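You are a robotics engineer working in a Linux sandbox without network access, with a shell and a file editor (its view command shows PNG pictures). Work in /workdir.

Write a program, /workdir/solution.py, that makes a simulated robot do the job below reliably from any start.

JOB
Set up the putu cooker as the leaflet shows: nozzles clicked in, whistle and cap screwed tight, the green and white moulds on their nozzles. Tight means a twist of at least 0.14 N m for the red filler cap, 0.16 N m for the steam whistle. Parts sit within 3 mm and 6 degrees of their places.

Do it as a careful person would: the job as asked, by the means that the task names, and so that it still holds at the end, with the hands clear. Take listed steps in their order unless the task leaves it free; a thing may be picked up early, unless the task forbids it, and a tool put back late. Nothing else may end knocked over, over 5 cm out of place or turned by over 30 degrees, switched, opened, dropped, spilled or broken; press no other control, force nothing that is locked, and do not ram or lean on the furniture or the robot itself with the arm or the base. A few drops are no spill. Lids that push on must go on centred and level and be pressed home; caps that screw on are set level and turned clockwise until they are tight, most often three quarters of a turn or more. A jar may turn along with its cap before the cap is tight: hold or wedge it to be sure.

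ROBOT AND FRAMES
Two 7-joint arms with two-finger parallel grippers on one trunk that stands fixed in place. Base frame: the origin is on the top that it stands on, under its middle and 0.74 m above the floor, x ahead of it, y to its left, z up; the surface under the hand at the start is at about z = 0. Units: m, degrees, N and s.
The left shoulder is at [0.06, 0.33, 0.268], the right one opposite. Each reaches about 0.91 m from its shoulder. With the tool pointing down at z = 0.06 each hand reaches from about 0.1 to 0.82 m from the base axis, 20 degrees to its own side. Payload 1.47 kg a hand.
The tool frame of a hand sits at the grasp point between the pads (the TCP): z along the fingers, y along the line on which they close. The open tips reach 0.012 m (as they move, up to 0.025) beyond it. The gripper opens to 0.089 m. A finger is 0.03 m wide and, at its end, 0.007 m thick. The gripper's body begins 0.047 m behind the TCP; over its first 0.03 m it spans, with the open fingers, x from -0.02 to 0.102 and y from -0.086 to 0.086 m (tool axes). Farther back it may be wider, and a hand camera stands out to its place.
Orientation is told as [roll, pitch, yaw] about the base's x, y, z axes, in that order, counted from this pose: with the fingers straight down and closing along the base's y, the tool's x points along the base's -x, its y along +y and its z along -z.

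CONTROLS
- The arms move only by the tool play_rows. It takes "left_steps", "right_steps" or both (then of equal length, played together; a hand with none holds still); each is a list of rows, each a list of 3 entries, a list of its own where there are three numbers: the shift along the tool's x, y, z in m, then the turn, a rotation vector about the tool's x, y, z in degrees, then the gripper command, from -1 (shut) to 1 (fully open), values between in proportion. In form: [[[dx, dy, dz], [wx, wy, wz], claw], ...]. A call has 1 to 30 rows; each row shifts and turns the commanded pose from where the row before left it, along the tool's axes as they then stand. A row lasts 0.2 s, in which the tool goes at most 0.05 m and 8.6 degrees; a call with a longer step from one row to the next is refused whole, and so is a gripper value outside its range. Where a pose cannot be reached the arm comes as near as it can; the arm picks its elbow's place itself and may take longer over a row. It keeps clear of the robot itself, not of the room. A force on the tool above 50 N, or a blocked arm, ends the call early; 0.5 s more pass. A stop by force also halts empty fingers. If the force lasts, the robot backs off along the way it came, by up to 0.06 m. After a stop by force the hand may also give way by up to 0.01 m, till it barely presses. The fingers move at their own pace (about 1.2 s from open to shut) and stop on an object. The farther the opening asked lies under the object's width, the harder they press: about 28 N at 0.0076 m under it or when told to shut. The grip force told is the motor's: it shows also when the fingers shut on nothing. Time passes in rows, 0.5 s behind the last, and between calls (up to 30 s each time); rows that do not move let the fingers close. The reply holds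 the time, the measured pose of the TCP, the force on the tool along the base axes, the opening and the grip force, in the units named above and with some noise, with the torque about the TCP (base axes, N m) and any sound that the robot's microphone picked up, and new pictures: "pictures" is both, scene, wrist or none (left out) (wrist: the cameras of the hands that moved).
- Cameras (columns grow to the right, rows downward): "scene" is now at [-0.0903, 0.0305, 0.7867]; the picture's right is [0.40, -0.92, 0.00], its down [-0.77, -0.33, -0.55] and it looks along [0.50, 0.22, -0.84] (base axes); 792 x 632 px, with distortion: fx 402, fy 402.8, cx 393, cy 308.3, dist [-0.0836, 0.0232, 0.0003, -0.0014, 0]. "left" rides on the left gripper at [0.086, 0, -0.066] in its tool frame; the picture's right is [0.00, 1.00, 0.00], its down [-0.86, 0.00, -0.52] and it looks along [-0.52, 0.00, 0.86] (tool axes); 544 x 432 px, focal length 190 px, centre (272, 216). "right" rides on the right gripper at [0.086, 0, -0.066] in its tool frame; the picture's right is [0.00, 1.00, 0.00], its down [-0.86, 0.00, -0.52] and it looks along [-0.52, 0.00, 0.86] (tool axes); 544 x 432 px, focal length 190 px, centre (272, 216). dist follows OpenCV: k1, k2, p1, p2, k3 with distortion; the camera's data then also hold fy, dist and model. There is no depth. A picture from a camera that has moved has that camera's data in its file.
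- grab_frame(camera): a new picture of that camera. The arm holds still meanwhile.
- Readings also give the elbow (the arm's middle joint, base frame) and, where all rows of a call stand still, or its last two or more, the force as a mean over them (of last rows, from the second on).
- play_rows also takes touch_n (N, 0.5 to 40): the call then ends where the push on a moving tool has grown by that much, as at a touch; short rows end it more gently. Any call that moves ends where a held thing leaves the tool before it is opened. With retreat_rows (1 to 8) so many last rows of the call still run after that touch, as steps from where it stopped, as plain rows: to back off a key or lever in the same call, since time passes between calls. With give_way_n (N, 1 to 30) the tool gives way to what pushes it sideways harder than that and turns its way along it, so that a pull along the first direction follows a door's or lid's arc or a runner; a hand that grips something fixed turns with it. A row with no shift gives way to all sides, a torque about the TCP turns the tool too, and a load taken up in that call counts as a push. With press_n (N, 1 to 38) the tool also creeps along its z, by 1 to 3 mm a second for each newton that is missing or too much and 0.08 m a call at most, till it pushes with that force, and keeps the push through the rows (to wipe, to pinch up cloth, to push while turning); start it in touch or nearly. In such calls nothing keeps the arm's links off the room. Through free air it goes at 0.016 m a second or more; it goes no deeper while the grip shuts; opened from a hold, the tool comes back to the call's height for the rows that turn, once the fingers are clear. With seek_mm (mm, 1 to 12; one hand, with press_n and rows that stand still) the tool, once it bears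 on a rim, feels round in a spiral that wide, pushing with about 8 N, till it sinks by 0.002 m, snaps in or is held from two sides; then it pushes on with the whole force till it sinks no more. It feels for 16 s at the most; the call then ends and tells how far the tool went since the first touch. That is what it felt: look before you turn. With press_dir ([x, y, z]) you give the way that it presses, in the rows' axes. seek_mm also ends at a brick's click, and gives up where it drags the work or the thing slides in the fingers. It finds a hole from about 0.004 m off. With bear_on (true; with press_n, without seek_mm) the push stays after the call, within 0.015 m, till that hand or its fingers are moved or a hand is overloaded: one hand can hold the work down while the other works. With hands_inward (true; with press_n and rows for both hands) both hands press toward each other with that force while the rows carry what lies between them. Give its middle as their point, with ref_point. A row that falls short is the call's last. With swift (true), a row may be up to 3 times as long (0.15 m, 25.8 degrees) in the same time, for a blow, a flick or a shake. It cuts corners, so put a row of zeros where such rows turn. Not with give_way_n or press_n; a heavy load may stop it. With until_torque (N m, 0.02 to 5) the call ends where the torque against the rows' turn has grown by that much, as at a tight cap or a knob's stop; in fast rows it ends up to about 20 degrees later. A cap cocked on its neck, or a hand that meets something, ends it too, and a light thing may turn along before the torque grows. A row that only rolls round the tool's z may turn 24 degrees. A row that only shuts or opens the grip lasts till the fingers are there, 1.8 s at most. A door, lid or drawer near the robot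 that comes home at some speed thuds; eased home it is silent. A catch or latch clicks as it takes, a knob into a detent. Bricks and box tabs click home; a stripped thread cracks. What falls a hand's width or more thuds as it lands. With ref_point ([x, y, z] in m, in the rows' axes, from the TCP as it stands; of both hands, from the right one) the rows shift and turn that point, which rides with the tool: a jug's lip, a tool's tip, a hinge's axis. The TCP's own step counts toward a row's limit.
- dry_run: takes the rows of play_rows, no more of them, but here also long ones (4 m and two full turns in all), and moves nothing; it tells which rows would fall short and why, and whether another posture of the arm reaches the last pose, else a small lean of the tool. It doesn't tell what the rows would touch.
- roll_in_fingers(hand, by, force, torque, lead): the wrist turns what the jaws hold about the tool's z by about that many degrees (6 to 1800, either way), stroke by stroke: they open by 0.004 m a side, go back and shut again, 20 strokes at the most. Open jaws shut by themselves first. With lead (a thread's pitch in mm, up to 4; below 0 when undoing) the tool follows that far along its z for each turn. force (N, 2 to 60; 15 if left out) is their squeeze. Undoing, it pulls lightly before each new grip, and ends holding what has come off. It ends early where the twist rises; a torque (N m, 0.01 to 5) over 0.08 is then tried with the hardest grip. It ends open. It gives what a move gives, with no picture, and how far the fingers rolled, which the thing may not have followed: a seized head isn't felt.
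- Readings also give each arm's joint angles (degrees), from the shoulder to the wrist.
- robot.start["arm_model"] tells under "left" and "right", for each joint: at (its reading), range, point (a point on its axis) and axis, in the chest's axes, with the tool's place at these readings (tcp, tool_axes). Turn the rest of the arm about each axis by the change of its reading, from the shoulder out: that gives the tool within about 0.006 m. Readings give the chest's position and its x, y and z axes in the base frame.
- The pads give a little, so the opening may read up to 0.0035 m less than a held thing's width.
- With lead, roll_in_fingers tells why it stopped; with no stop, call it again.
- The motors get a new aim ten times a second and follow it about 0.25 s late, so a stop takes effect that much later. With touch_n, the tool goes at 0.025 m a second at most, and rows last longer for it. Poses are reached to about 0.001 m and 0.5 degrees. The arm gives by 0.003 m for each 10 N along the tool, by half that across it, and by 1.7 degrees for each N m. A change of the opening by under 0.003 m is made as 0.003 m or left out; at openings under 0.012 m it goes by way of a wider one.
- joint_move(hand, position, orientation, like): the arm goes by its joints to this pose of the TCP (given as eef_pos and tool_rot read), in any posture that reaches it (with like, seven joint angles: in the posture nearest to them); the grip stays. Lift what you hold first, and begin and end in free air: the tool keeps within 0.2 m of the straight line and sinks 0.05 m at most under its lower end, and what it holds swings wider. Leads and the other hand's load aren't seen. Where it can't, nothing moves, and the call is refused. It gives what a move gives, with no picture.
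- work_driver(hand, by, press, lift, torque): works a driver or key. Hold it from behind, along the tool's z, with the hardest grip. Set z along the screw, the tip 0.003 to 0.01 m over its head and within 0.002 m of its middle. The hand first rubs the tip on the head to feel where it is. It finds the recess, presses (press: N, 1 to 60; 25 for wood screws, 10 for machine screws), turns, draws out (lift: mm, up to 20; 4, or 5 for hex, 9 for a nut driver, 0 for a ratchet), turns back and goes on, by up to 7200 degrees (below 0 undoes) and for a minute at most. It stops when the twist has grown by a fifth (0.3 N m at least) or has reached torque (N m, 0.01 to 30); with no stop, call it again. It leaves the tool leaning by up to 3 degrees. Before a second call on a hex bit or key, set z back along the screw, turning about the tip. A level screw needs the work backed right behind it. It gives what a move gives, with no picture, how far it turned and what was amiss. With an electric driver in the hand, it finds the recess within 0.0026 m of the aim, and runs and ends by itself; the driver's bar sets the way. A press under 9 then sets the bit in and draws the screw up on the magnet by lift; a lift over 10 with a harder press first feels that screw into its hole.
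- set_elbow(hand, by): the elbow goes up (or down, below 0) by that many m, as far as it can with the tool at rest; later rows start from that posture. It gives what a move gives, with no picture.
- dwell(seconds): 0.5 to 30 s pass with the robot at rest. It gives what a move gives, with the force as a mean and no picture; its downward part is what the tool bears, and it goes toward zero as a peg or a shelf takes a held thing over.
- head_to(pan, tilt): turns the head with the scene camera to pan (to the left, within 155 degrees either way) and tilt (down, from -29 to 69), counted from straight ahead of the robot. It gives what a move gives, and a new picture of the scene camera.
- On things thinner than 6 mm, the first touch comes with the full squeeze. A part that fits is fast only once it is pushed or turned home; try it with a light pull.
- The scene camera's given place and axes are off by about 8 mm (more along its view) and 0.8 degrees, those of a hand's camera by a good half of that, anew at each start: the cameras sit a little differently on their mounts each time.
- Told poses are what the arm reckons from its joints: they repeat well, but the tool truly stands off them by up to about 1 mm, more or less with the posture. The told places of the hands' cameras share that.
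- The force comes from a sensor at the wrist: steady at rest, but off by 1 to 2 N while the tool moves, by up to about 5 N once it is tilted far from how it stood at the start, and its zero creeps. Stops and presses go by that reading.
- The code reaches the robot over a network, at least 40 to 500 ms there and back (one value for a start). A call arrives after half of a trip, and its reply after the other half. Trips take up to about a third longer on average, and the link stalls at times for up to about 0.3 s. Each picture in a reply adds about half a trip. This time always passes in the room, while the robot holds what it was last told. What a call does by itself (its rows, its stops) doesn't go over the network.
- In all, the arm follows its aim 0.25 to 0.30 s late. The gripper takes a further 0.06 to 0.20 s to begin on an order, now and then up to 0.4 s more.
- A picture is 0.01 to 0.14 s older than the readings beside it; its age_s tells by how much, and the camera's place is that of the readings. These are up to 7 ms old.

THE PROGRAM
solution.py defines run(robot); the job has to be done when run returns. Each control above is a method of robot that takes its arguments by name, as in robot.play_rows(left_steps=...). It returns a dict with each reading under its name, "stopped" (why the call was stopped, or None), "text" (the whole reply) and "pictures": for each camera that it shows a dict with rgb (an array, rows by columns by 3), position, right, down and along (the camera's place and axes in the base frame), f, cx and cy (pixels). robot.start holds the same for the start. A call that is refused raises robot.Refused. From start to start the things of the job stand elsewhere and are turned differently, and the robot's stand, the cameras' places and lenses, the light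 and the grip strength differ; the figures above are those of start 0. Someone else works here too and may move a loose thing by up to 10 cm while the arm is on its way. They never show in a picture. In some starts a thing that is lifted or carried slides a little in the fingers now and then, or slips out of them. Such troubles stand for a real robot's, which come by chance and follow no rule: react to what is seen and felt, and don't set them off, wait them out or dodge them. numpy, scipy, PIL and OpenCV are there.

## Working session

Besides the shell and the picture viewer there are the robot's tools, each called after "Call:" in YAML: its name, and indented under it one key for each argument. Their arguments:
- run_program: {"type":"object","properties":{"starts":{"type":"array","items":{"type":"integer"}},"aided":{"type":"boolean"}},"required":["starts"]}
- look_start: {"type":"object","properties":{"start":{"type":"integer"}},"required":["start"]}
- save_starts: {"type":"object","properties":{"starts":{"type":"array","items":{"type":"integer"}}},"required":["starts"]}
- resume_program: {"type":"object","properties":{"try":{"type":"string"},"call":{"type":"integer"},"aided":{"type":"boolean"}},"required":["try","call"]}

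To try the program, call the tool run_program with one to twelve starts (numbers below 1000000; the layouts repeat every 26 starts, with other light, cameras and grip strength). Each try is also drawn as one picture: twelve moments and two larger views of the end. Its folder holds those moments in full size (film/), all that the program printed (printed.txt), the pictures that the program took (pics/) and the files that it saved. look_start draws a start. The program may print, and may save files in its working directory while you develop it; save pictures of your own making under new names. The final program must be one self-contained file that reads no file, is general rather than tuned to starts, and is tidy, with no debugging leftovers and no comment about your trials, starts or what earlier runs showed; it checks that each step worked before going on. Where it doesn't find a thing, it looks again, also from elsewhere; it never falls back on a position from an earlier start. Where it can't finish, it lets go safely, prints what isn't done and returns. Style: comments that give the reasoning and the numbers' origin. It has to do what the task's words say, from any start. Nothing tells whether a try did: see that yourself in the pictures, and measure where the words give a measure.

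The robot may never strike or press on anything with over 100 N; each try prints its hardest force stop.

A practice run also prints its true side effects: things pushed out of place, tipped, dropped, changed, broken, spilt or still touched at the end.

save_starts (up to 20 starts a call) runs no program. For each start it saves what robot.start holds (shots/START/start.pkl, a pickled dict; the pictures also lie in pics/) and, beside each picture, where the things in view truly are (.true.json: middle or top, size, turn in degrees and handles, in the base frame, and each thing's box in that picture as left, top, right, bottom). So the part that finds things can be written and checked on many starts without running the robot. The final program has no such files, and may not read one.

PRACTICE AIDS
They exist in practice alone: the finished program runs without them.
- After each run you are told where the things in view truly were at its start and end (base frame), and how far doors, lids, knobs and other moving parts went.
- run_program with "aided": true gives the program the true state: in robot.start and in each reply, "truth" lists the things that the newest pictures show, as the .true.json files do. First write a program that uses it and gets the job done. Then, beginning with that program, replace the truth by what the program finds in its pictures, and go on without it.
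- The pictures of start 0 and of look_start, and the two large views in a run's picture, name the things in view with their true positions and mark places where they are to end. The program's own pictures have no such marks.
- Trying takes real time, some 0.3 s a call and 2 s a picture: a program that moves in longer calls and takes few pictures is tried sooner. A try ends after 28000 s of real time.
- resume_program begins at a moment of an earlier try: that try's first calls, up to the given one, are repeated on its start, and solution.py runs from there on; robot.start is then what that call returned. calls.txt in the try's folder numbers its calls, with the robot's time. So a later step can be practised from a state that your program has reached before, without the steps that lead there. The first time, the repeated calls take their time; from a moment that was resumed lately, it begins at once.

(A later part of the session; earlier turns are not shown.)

Call:
run_program:
  starts: [1,8,9,10,11,13,14,15]
  aided: true

```text
start 1: the program ran to its end; ended at 1305 s after 591 calls; force stops 0; side effects: none; picture: runs/027_start1/film.png
truly, at the start (base frame, m): putu boiler middle [0.349, 0.036, 0.052], turned -91.0 degrees; bamboo mould of green dough middle [0.387, -0.198, 0.042], turned -88.0 degrees; bamboo mould of white dough middle [0.467, -0.195, 0.042], turned -88.0 degrees; bamboo mould of white dough middle [0.47, -0.275, 0.042], turned -88.0 degrees; bamboo mould of green dough middle [0.39, -0.278, 0.042], turned -88.0 degrees; steam nozzle middle [0.32, 0.341, 0.027], turned -130.0 degrees; steam nozzle middle [0.485, 0.28, 0.029], turned -37.0 degrees; steam nozzle middle [0.268, 0.229, 0.029], turned -138.0 degrees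; steam nozzle middle [0.313, 0.474, 0.017], turned -107.0 degrees; red filler cap middle [0.378, 0.228, 0.019], turned 22.0 degrees; steam whistle middle [0.378, 0.456, 0.017], turned 67.0 degrees; packed snack box middle [0.651, 0.3, 0.229], turned -90.0 degrees; nozzle board middle [0.348, 0.326, 0.012], turned -95.0 degrees; packed snack box middle [0.661, 0.298, 0.174], turned -92.0 degrees; packed snack box middle [0.655, 0.496, 0.174], turned -87.0 degrees; packed snack box middle [0.66, 0.354, 0.028], turned -92.0 degrees
truly, at the end (base frame, m): putu boiler middle [0.349, 0.035, 0.052], turned -92.0 degrees; bamboo mould of green dough middle [0.39, 0.034, 0.14], turned 152.0 degrees; bamboo mould of white dough middle [0.391, 0.106, 0.14], turned 18.0 degrees; bamboo mould of white dough middle [0.31, 0.036, 0.14], turned 61.0 degrees; bamboo mould of green dough middle [0.31, 0.109, 0.14], turned 47.0 degrees; steam nozzle middle [0.312, 0.109, 0.106], turned -90.0 degrees; steam nozzle middle [0.389, 0.034, 0.106], turned -68.0 degrees; steam nozzle middle [0.392, 0.106, 0.106], turned 27.0 degrees; steam nozzle middle [0.31, 0.037, 0.106], turned 12.0 degrees; red filler cap middle [0.305, -0.035, 0.094], turned 158.0 degrees; steam whistle middle [0.392, -0.038, 0.121], turned 118.0 degrees; red checked towel middle [0.101, -0.632, 0.023], its own corners [[0.197, -0.578, 0.01], [0.129, -0.656, 0.001], [0.009, -0.72, 0.001], [0.134, -0.578, 0.02]], 20% lying open
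nozzle: it doesn't stand on its station; trying again

start 8: the program ran to its end; ended at 1332 s after 612 calls; force stops 0; side effects: none; picture: runs/027_start8/film.png
truly, at the start (base frame, m): putu boiler middle [0.239, 0.479, 0.052], turned -88.0 degrees; bamboo mould of green dough middle [0.217, 0.259, 0.042], turned -88.0 degrees; bamboo mould of white dough middle [0.297, 0.262, 0.042], turned -88.0 degrees; bamboo mould of white dough middle [0.3, 0.182, 0.042], turned -88.0 degrees; bamboo mould of green dough middle [0.22, 0.179, 0.042], turned -88.0 degrees; steam nozzle middle [0.342, 0.861, 0.019], turned -147.0 degrees; steam nozzle middle [0.035, 0.743, 0.019], turned -78.0 degrees; steam nozzle middle [0.09, 0.914, 0.019], turned -93.0 degrees; steam nozzle middle [0.178, 0.785, 0.027], turned -142.0 degrees; red filler cap middle [0.128, 0.655, 0.019], turned 106.0 degrees; steam whistle middle [0.231, 0.694, 0.021], turned 7.0 degrees; banana leaf bundle middle [0.505, -0.11, 0.164], turned -91.0 degrees; banana leaf bundle middle [0.505, -0.11, 0.012], turned -89.0 degrees; leaflet middle [0.483, 0.315, 0.133], turned -95.0 degrees; mould tray middle [0.259, 0.22, 0.007], turned -88.0 degrees; nozzle board middle [0.185, 0.775, 0.012], turned -90.0 degrees
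truly, at the end (base frame, m): putu boiler middle [0.238, 0.48, 0.052], turned -88.0 degrees; bamboo mould of green dough middle [0.278, 0.481, 0.14], turned -179.0 degrees; bamboo mould of white dough middle [0.277, 0.554, 0.14], turned -73.0 degrees; bamboo mould of white dough middle [0.198, 0.479, 0.14], turned 137.0 degrees; bamboo mould of green dough middle [0.197, 0.551, 0.14], turned 47.0 degrees; steam nozzle middle [0.196, 0.551, 0.106], turned -27.0 degrees; steam nozzle middle [0.198, 0.479, 0.106], turned 87.0 degrees; steam nozzle middle [0.276, 0.553, 0.106], turned -18.0 degrees; red filler cap middle [0.198, 0.407, 0.094], turned -44.0 degrees; steam whistle middle [0.285, 0.41, 0.121], turned -70.0 degrees; nozzle board middle [0.185, 0.775, 0.012], turned -90.0 degrees

start 9: the program ran to its end; ended at 2058 s after 791 calls; force stops 0; side effects: none; picture: runs/027_start9/film.png
truly, at the start (base frame, m): putu boiler middle [0.361, 0.138, 0.052], turned -90.0 degrees; bamboo mould of green dough middle [0.402, -0.079, 0.042], turned -93.0 degrees; bamboo mould of white dough middle [0.482, -0.082, 0.042], turned -93.0 degrees; bamboo mould of white dough middle [0.478, -0.162, 0.042], turned -93.0 degrees; bamboo mould of green dough middle [0.398, -0.159, 0.042], turned -93.0 degrees; steam nozzle middle [0.442, 0.372, 0.029], turned -70.0 degrees; steam nozzle middle [0.464, 0.472, 0.019], turned -115.0 degrees; steam nozzle middle [0.433, 0.56, 0.029], turned 15.0 degrees; steam nozzle middle [0.185, 0.349, 0.029], turned 49.0 degrees; red filler cap middle [0.279, 0.332, 0.019], turned -79.0 degrees; steam whistle middle [0.17, 0.461, 0.018], turned 129.0 degrees; packed snack box middle [0.651, 0.4, 0.229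], turned -90.0 degrees; nozzle board middle [0.314, 0.45, 0.012], turned -90.0 degrees; packed snack box middle [0.661, 0.398, 0.174], turned -92.0 degrees; packed snack box middle [0.654, 0.596, 0.174], turned -87.0 degrees; mould tray middle [0.44, -0.121, 0.007], turned -93.0 degrees
truly, at the end (base frame, m): putu boiler middle [0.361, 0.137, 0.052], turned -90.0 degrees; bamboo mould of green dough middle [0.401, 0.137, 0.14], turned -122.0 degrees; bamboo mould of white dough middle [0.402, 0.209, 0.14], turned -3.0 degrees; bamboo mould of white dough middle [0.321, 0.137, 0.14], turned 133.0 degrees; bamboo mould of green dough middle [0.322, 0.21, 0.14], turned 37.0 degrees; steam nozzle middle [0.402, 0.209, 0.106], turned -100.0 degrees; steam nozzle middle [0.401, 0.137, 0.106], turned 20.0 degrees; steam nozzle middle [0.322, 0.209, 0.106], turned 134.0 degrees; steam nozzle middle [0.321, 0.137, 0.106], turned -166.0 degrees; red filler cap middle [0.319, 0.065, 0.094], turned 77.0 degrees; steam whistle middle [0.406, 0.065, 0.121], turned -61.0 degrees; red checked towel middle [0.101, -0.531, 0.023], its own corners [[0.197, -0.478, 0.01], [0.129, -0.556, 0.001], [0.009, -0.62, 0.001], [0.134, -0.478, 0.02]], 20% lying open
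whistle: it didn't get tight (None); trying again
whistle: it didn't get tight (None); trying again
whistle: it didn't get tight (None); trying again
nozzle: the arm was stopped on its way: stopped (left hand): the held thing left the tool; the commanded pose is now the measured one; trying again
nozzle: the fingers didn't close on it as they should; trying again

start 10: the program ran to its end; ended at 1163 s after 660 calls; force stops 0; side effects: none; picture: runs/027_start10/film.png
truly, at the start (base frame, m): putu boiler middle [0.331, 0.001, 0.052], turned 177.0 degrees; bamboo mould of green dough middle [0.369, -0.238, 0.042], turned -103.0 degrees; bamboo mould of white dough middle [0.447, -0.256, 0.042], turned -103.0 degrees; bamboo mould of white dough middle [0.429, -0.334, 0.042], turned -103.0 degrees; bamboo mould of green dough middle [0.351, -0.315, 0.042], turned -103.0 degrees; steam nozzle middle [0.449, 0.383, 0.029], turned 150.0 degrees; steam nozzle middle [0.357, 0.195, 0.029], turned -168.0 degrees; steam nozzle middle [0.358, 0.38, 0.029], turned -111.0 degrees; steam nozzle middle [0.427, 0.241, 0.029], turned 40.0 degrees; red filler cap middle [0.209, 0.233, 0.019], turned -166.0 degrees; steam whistle middle [0.209, 0.352, 0.021], turned -68.0 degrees; packed snack box middle [0.651, 0.25, 0.229], turned -90.0 degrees; nozzle board middle [0.345, 0.276, 0.012], turned -88.0 degrees; packed snack box middle [0.661, 0.248, 0.174], turned -92.0 degrees; leaflet middle [0.641, -0.133, 0.133], turned -93.0 degrees; mould tray middle [0.399, -0.286, 0.007], turned -103.0 degrees
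truly, at the end (base frame, m): putu boiler middle [0.331, 0.001, 0.052], turned 177.0 degrees; bamboo mould of green dough middle [0.329, -0.039, 0.14], turned 62.0 degrees; bamboo mould of white dough middle [0.4, -0.043, 0.14], turned -73.0 degrees; bamboo mould of white dough middle [0.334, 0.041, 0.14], turned -74.0 degrees; bamboo mould of green dough middle [0.405, 0.037, 0.14], turned -88.0 degrees; steam nozzle middle [0.333, 0.041, 0.106], turned 166.0 degrees; steam nozzle middle [0.401, -0.043, 0.106], turned 26.0 degrees; steam nozzle middle [0.405, 0.037, 0.106], turned -6.0 degrees; steam nozzle middle [0.329, -0.039, 0.106], turned -48.0 degrees; red filler cap middle [0.262, 0.047, 0.094], turned 30.0 degrees; steam whistle middle [0.171, 0.322, 0.011], turned 38.0 degrees; red checked towel middle [0.101, -0.682, 0.023], its own corners [[0.197, -0.628, 0.01], [0.129, -0.706, 0.001], [0.009, -0.77, 0.001], [0.134, -0.628, 0.02]], 20% lying open
whistle: there is no way to take the whistle; trying again
whistle: there is no way to take the whistle; trying again
whistle: there is no way to take the whistle; trying again
whistle: there is no way to take the whistle; trying again
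whistle: the fingers didn't close on it as they should; trying again
whistle: there is no way to take the whistle; trying again
whistle: there is no way to take the whistle; trying again
whistle: there is no way to take the whistle; trying again
whistle: there is no way to take the whistle; trying again
whistle: there is no way to take the whistle; trying again
whistle: there is no way to take the whistle; trying again
whistle: there is no way to take the whistle; trying again
whistle: there is no way to take the whistle; trying again
whistle: there is no way to take the whistle; trying again
whistle: there is no way to take the whistle; trying again
whistle: there is no way to take the whistle; trying again
whistle: the fingers didn't close on it as they should; trying again
whistle: there is no way to take the whistle; trying again
whistle: the fingers didn't close on it as they should; trying again
whistle: there is no way to take the whistle; trying again
whistle: there is no way to take the whistle; trying again
whistle: there is no way to take the whistle; trying again
whistle: there is no way to take the whistle; trying again
whistle: there is no way to take the whistle; trying again
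not done: the whistle at [0.072  0.0452] from the boiler's middle

start 11: the program ran to its end; ended at 1650 s after 872 calls; force stops 0; side effects: none; picture: runs/027_start11/film.png
truly, at the start (base frame, m): putu boiler middle [0.355, 0.138, 0.052], turned -93.0 degrees; bamboo mould of green dough middle [0.374, -0.104, 0.042], turned -75.0 degrees; bamboo mould of white dough middle [0.451, -0.083, 0.042], turned -75.0 degrees; bamboo mould of white dough middle [0.472, -0.161, 0.042], turned -75.0 degrees; bamboo mould of green dough middle [0.394, -0.181, 0.042], turned -75.0 degrees; steam nozzle middle [0.358, 0.536, 0.029], turned 153.0 degrees; steam nozzle middle [0.235, 0.564, 0.019], turned -103.0 degrees; steam nozzle middle [0.278, 0.481, 0.029], turned -69.0 degrees; steam nozzle middle [0.235, 0.334, 0.029], turned 147.0 degrees; red filler cap middle [0.441, 0.32, 0.019], turned -16.0 degrees; steam whistle middle [0.436, 0.386, 0.021], turned -123.0 degrees; leaflet middle [0.655, -0.03, 0.133], turned -90.0 degrees; mould tray middle [0.423, -0.132, 0.007], turned -75.0 degrees
truly, at the end (base frame, m): putu boiler middle [0.355, 0.137, 0.052], turned -93.0 degrees; bamboo mould of green dough middle [0.395, 0.134, 0.14], turned 150.0 degrees; bamboo mould of white dough middle [0.4, 0.207, 0.14], turned 15.0 degrees; bamboo mould of white dough middle [0.472, -0.161, 0.042], turned -75.0 degrees; bamboo mould of green dough middle [0.319, 0.211, 0.14], turned 60.0 degrees; steam nozzle middle [0.395, 0.134, 0.106], turned 117.0 degrees; steam nozzle middle [0.319, 0.211, 0.106], turned 16.0 degrees; steam nozzle middle [0.399, 0.206, 0.106], turned 141.0 degrees; steam nozzle middle [0.386, 0.271, 0.016], turned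 -60.0 degrees; red filler cap middle [0.308, 0.068, 0.094], turned 137.0 degrees; steam whistle middle [0.395, 0.062, 0.121], turned -56.0 degrees; red checked towel middle [0.101, -0.532, 0.023], its own corners [[0.197, -0.478, 0.01], [0.129, -0.556, 0.001], [0.009, -0.62, 0.001], [0.134, -0.478, 0.02]], 20% lying open
nozzle: the arm was stopped on its way: stopped (left hand): the held thing left the tool; the commanded pose is now the measured one; trying again
nozzle: there is no way to take the nozzle; trying again
nozzle: there is no way to take the nozzle; trying again
nozzle: there is no way to take the nozzle; trying again
nozzle: there is no way to take the nozzle; trying again
nozzle: there is no way to take the nozzle; trying again
nozzle: there is no way to take the nozzle; trying again
nozzle: there is no way to take the nozzle; trying again
nozzle: there is no way to take the nozzle; trying again
nozzle: there is no way to take the nozzle; trying again
nozzle: there is no way to take the nozzle; trying again
nozzle: there is no way to take the nozzle; trying again
nozzle: there is no way to take the nozzle; trying again
nozzle: there is no way to take the nozzle; trying again
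nozzle: there is no way to take the nozzle; trying again
nozzle: there is no way to take the nozzle; trying again
nozzle: there is no way to take the nozzle; trying again
nozzle: there is no way to take the nozzle; trying again
nozzle: there is no way to take the nozzle; trying again
nozzle: there is no way to take the nozzle; trying again
nozzle: there is no way to take the nozzle; trying again
nozzle: there is no way to take the nozzle; trying again
nozzle: there is no way to take the nozzle; trying again
nozzle: there is no way to take the nozzle; trying again
nozzle: there is no way to take the nozzle; trying again
not done: the nozzle at [ 0.   -0.04] from the boiler's middle
not done: the white mould at [ 0.   -0.04] from the boiler's middle

start 13: the program ran to its end; ended at 1202 s after 608 calls; force stops 0; side effects: none; picture: runs/027_start13/film.png
truly, at the start (base frame, m): putu boiler middle [0.383, 0.048, 0.052], turned -89.0 degrees; bamboo mould of green dough middle [0.401, -0.18, 0.042], turned -94.0 degrees; bamboo mould of white dough middle [0.481, -0.186, 0.042], turned -94.0 degrees; bamboo mould of white dough middle [0.475, -0.266, 0.042], turned -94.0 degrees; bamboo mould of green dough middle [0.395, -0.26, 0.042], turned -94.0 degrees; steam nozzle middle [0.494, 0.272, 0.019], turned 105.0 degrees; steam nozzle middle [0.309, 0.454, 0.019], turned 102.0 degrees; steam nozzle middle [0.391, 0.361, 0.029], turned 100.0 degrees; steam nozzle middle [0.178, 0.317, 0.019], turned 102.0 degrees; red filler cap middle [0.327, 0.244, 0.019], turned -39.0 degrees; steam whistle middle [0.206, 0.22, 0.021], turned 153.0 degrees; packed snack box middle [0.651, 0.3, 0.229], turned -90.0 degrees; nozzle board middle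 [0.335, 0.325, 0.012], turned -90.0 degrees; packed snack box middle [0.661, 0.298, 0.174], turned -92.0 degrees; leaflet middle [0.651, -0.12, 0.133], turned -90.0 degrees; mould tray middle [0.438, -0.223, 0.007], turned -94.0 degrees
truly, at the end (base frame, m): putu boiler middle [0.383, 0.047, 0.052], turned -89.0 degrees; bamboo mould of green dough middle [0.422, 0.048, 0.14], turned 146.0 degrees; bamboo mould of white dough middle [0.421, 0.12, 0.14], turned -35.0 degrees; bamboo mould of white dough middle [0.343, 0.047, 0.14], turned 125.0 degrees; bamboo mould of green dough middle [0.342, 0.118, 0.142], turned -92.0 degrees; steam nozzle middle [0.421, 0.12, 0.106], turned 165.0 degrees; steam nozzle middle [0.343, 0.047, 0.106], turned 74.0 degrees; steam nozzle middle [0.423, 0.048, 0.106], turned -64.0 degrees; steam nozzle middle [0.341, 0.119, 0.107], turned 42.0 degrees; red filler cap middle [0.342, -0.025, 0.094], turned 97.0 degrees; steam whistle middle [0.429, -0.024, 0.121], turned -88.0 degrees; red checked towel middle [0.101, -0.632, 0.023], its own corners [[0.197, -0.578, 0.01], [0.129, -0.656, 0.001], [0.009, -0.72, 0.001], [0.134, -0.578, 0.02]], 20% lying open
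green mould: it slipped out of the fingers; trying again
green mould: it slipped out of the fingers; trying again

start 14: the program ran to its end; ended at 1182 s after 540 calls; force stops 0; side effects: none; picture: runs/027_start14/film.png
truly, at the start (base frame, m): putu boiler middle [0.375, 0.105, 0.052], turned -169.0 degrees; bamboo mould of green dough middle [0.382, -0.077, 0.042], turned -89.0 degrees; bamboo mould of white dough middle [0.462, -0.076, 0.042], turned -89.0 degrees; bamboo mould of white dough middle [0.464, -0.156, 0.042], turned -89.0 degrees; bamboo mould of green dough middle [0.384, -0.157, 0.042], turned -89.0 degrees; steam nozzle middle [0.305, 0.311, 0.019], turned 68.0 degrees; steam nozzle middle [0.281, 0.4, 0.029], turned 30.0 degrees; steam nozzle middle [0.179, 0.44, 0.019], turned 48.0 degrees; steam nozzle middle [0.462, 0.541, 0.029], turned -97.0 degrees; red filler cap middle [0.467, 0.39, 0.019], turned 57.0 degrees; steam whistle middle [0.239, 0.556, 0.021], turned 76.0 degrees; leaflet middle [0.655, 0.024, 0.133], turned -90.0 degrees; mould tray middle [0.423, -0.117, 0.007], turned -89.0 degrees; packed snack box middle [0.651, 0.4, 0.229], turned -90.0 degrees; packed snack box middle [0.661, 0.398, 0.174], turned -92.0 degrees
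truly, at the end (base frame, m): putu boiler middle [0.375, 0.105, 0.052], turned -169.0 degrees; bamboo mould of green dough middle [0.383, 0.066, 0.14], turned 76.0 degrees; bamboo mould of white dough middle [0.453, 0.08, 0.14], turned -149.0 degrees; bamboo mould of white dough middle [0.368, 0.145, 0.14], turned 16.0 degrees; bamboo mould of green dough middle [0.439, 0.158, 0.14], turned -29.0 degrees; steam nozzle middle [0.453, 0.079, 0.106], turned -113.0 degrees; steam nozzle middle [0.382, 0.066, 0.106], turned -91.0 degrees; steam nozzle middle [0.438, 0.158, 0.106], turned 3.0 degrees; steam nozzle middle [0.368, 0.144, 0.106], turned 8.0 degrees; red filler cap middle [0.296, 0.133, 0.094], turned 43.0 degrees; steam whistle middle [0.312, 0.048, 0.121], turned -135.0 degrees; red checked towel middle [0.101, -0.531, 0.023], its own corners [[0.197, -0.478, 0.01], [0.129, -0.556, 0.001], [0.009, -0.62, 0.001], [0.134, -0.478, 0.02]], 20% lying open

start 15: the program ran to its end; ended at 1419 s after 602 calls; force stops 0; side effects: none; picture: runs/027_start15/film.png
truly, at the start (base frame, m): putu boiler middle [0.363, 0.132, 0.052], turned -160.0 degrees; bamboo mould of green dough middle [0.394, -0.088, 0.042], turned -92.0 degrees; bamboo mould of white dough middle [0.474, -0.091, 0.042], turned -92.0 degrees; bamboo mould of white dough middle [0.471, -0.171, 0.042], turned -92.0 degrees; bamboo mould of green dough middle [0.391, -0.168, 0.042], turned -92.0 degrees; steam nozzle middle [0.389, 0.492, 0.029], turned -135.0 degrees; steam nozzle middle [0.325, 0.304, 0.029], turned 137.0 degrees; steam nozzle middle [0.183, 0.421, 0.019], turned 11.0 degrees; steam nozzle middle [0.49, 0.309, 0.019], turned 152.0 degrees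; red filler cap middle [0.478, 0.425, 0.019], turned -50.0 degrees; steam whistle middle [0.43, 0.364, 0.021], turned 6.0 degrees; packed snack box middle [0.651, 0.4, 0.229], turned -90.0 degrees; nozzle board middle [0.341, 0.423, 0.012], turned -92.0 degrees; leaflet middle [0.646, -0.028, 0.133], turned -92.0 degrees; packed snack box middle [0.661, 0.398, 0.174], turned -92.0 degrees; mould tray middle [0.433, -0.129, 0.007], turned -92.0 degrees
truly, at the end (base frame, m): putu boiler middle [0.363, 0.132, 0.052], turned -160.0 degrees; bamboo mould of green dough middle [0.377, 0.095, 0.14], turned 73.0 degrees; bamboo mould of white dough middle [0.445, 0.12, 0.141], turned -138.0 degrees; bamboo mould of white dough middle [0.349, 0.17, 0.14], turned 58.0 degrees; bamboo mould of green dough middle [0.417, 0.195, 0.14], turned -32.0 degrees; steam nozzle middle [0.349, 0.17, 0.106], turned -117.0 degrees; steam nozzle middle [0.444, 0.12, 0.106], turned 122.0 degrees; steam nozzle middle [0.416, 0.195, 0.106], turned -33.0 degrees; steam nozzle middle [0.377, 0.095, 0.106], turned 47.0 degrees; red filler cap middle [0.281, 0.147, 0.094], turned -64.0 degrees; steam whistle middle [0.311, 0.065, 0.121], turned -114.0 degrees; red checked towel middle [0.101, -0.531, 0.023], its own corners [[0.197, -0.478, 0.01], [0.129, -0.556, 0.001], [0.009, -0.62, 0.001], [0.134, -0.478, 0.02]], 20% lying open
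```

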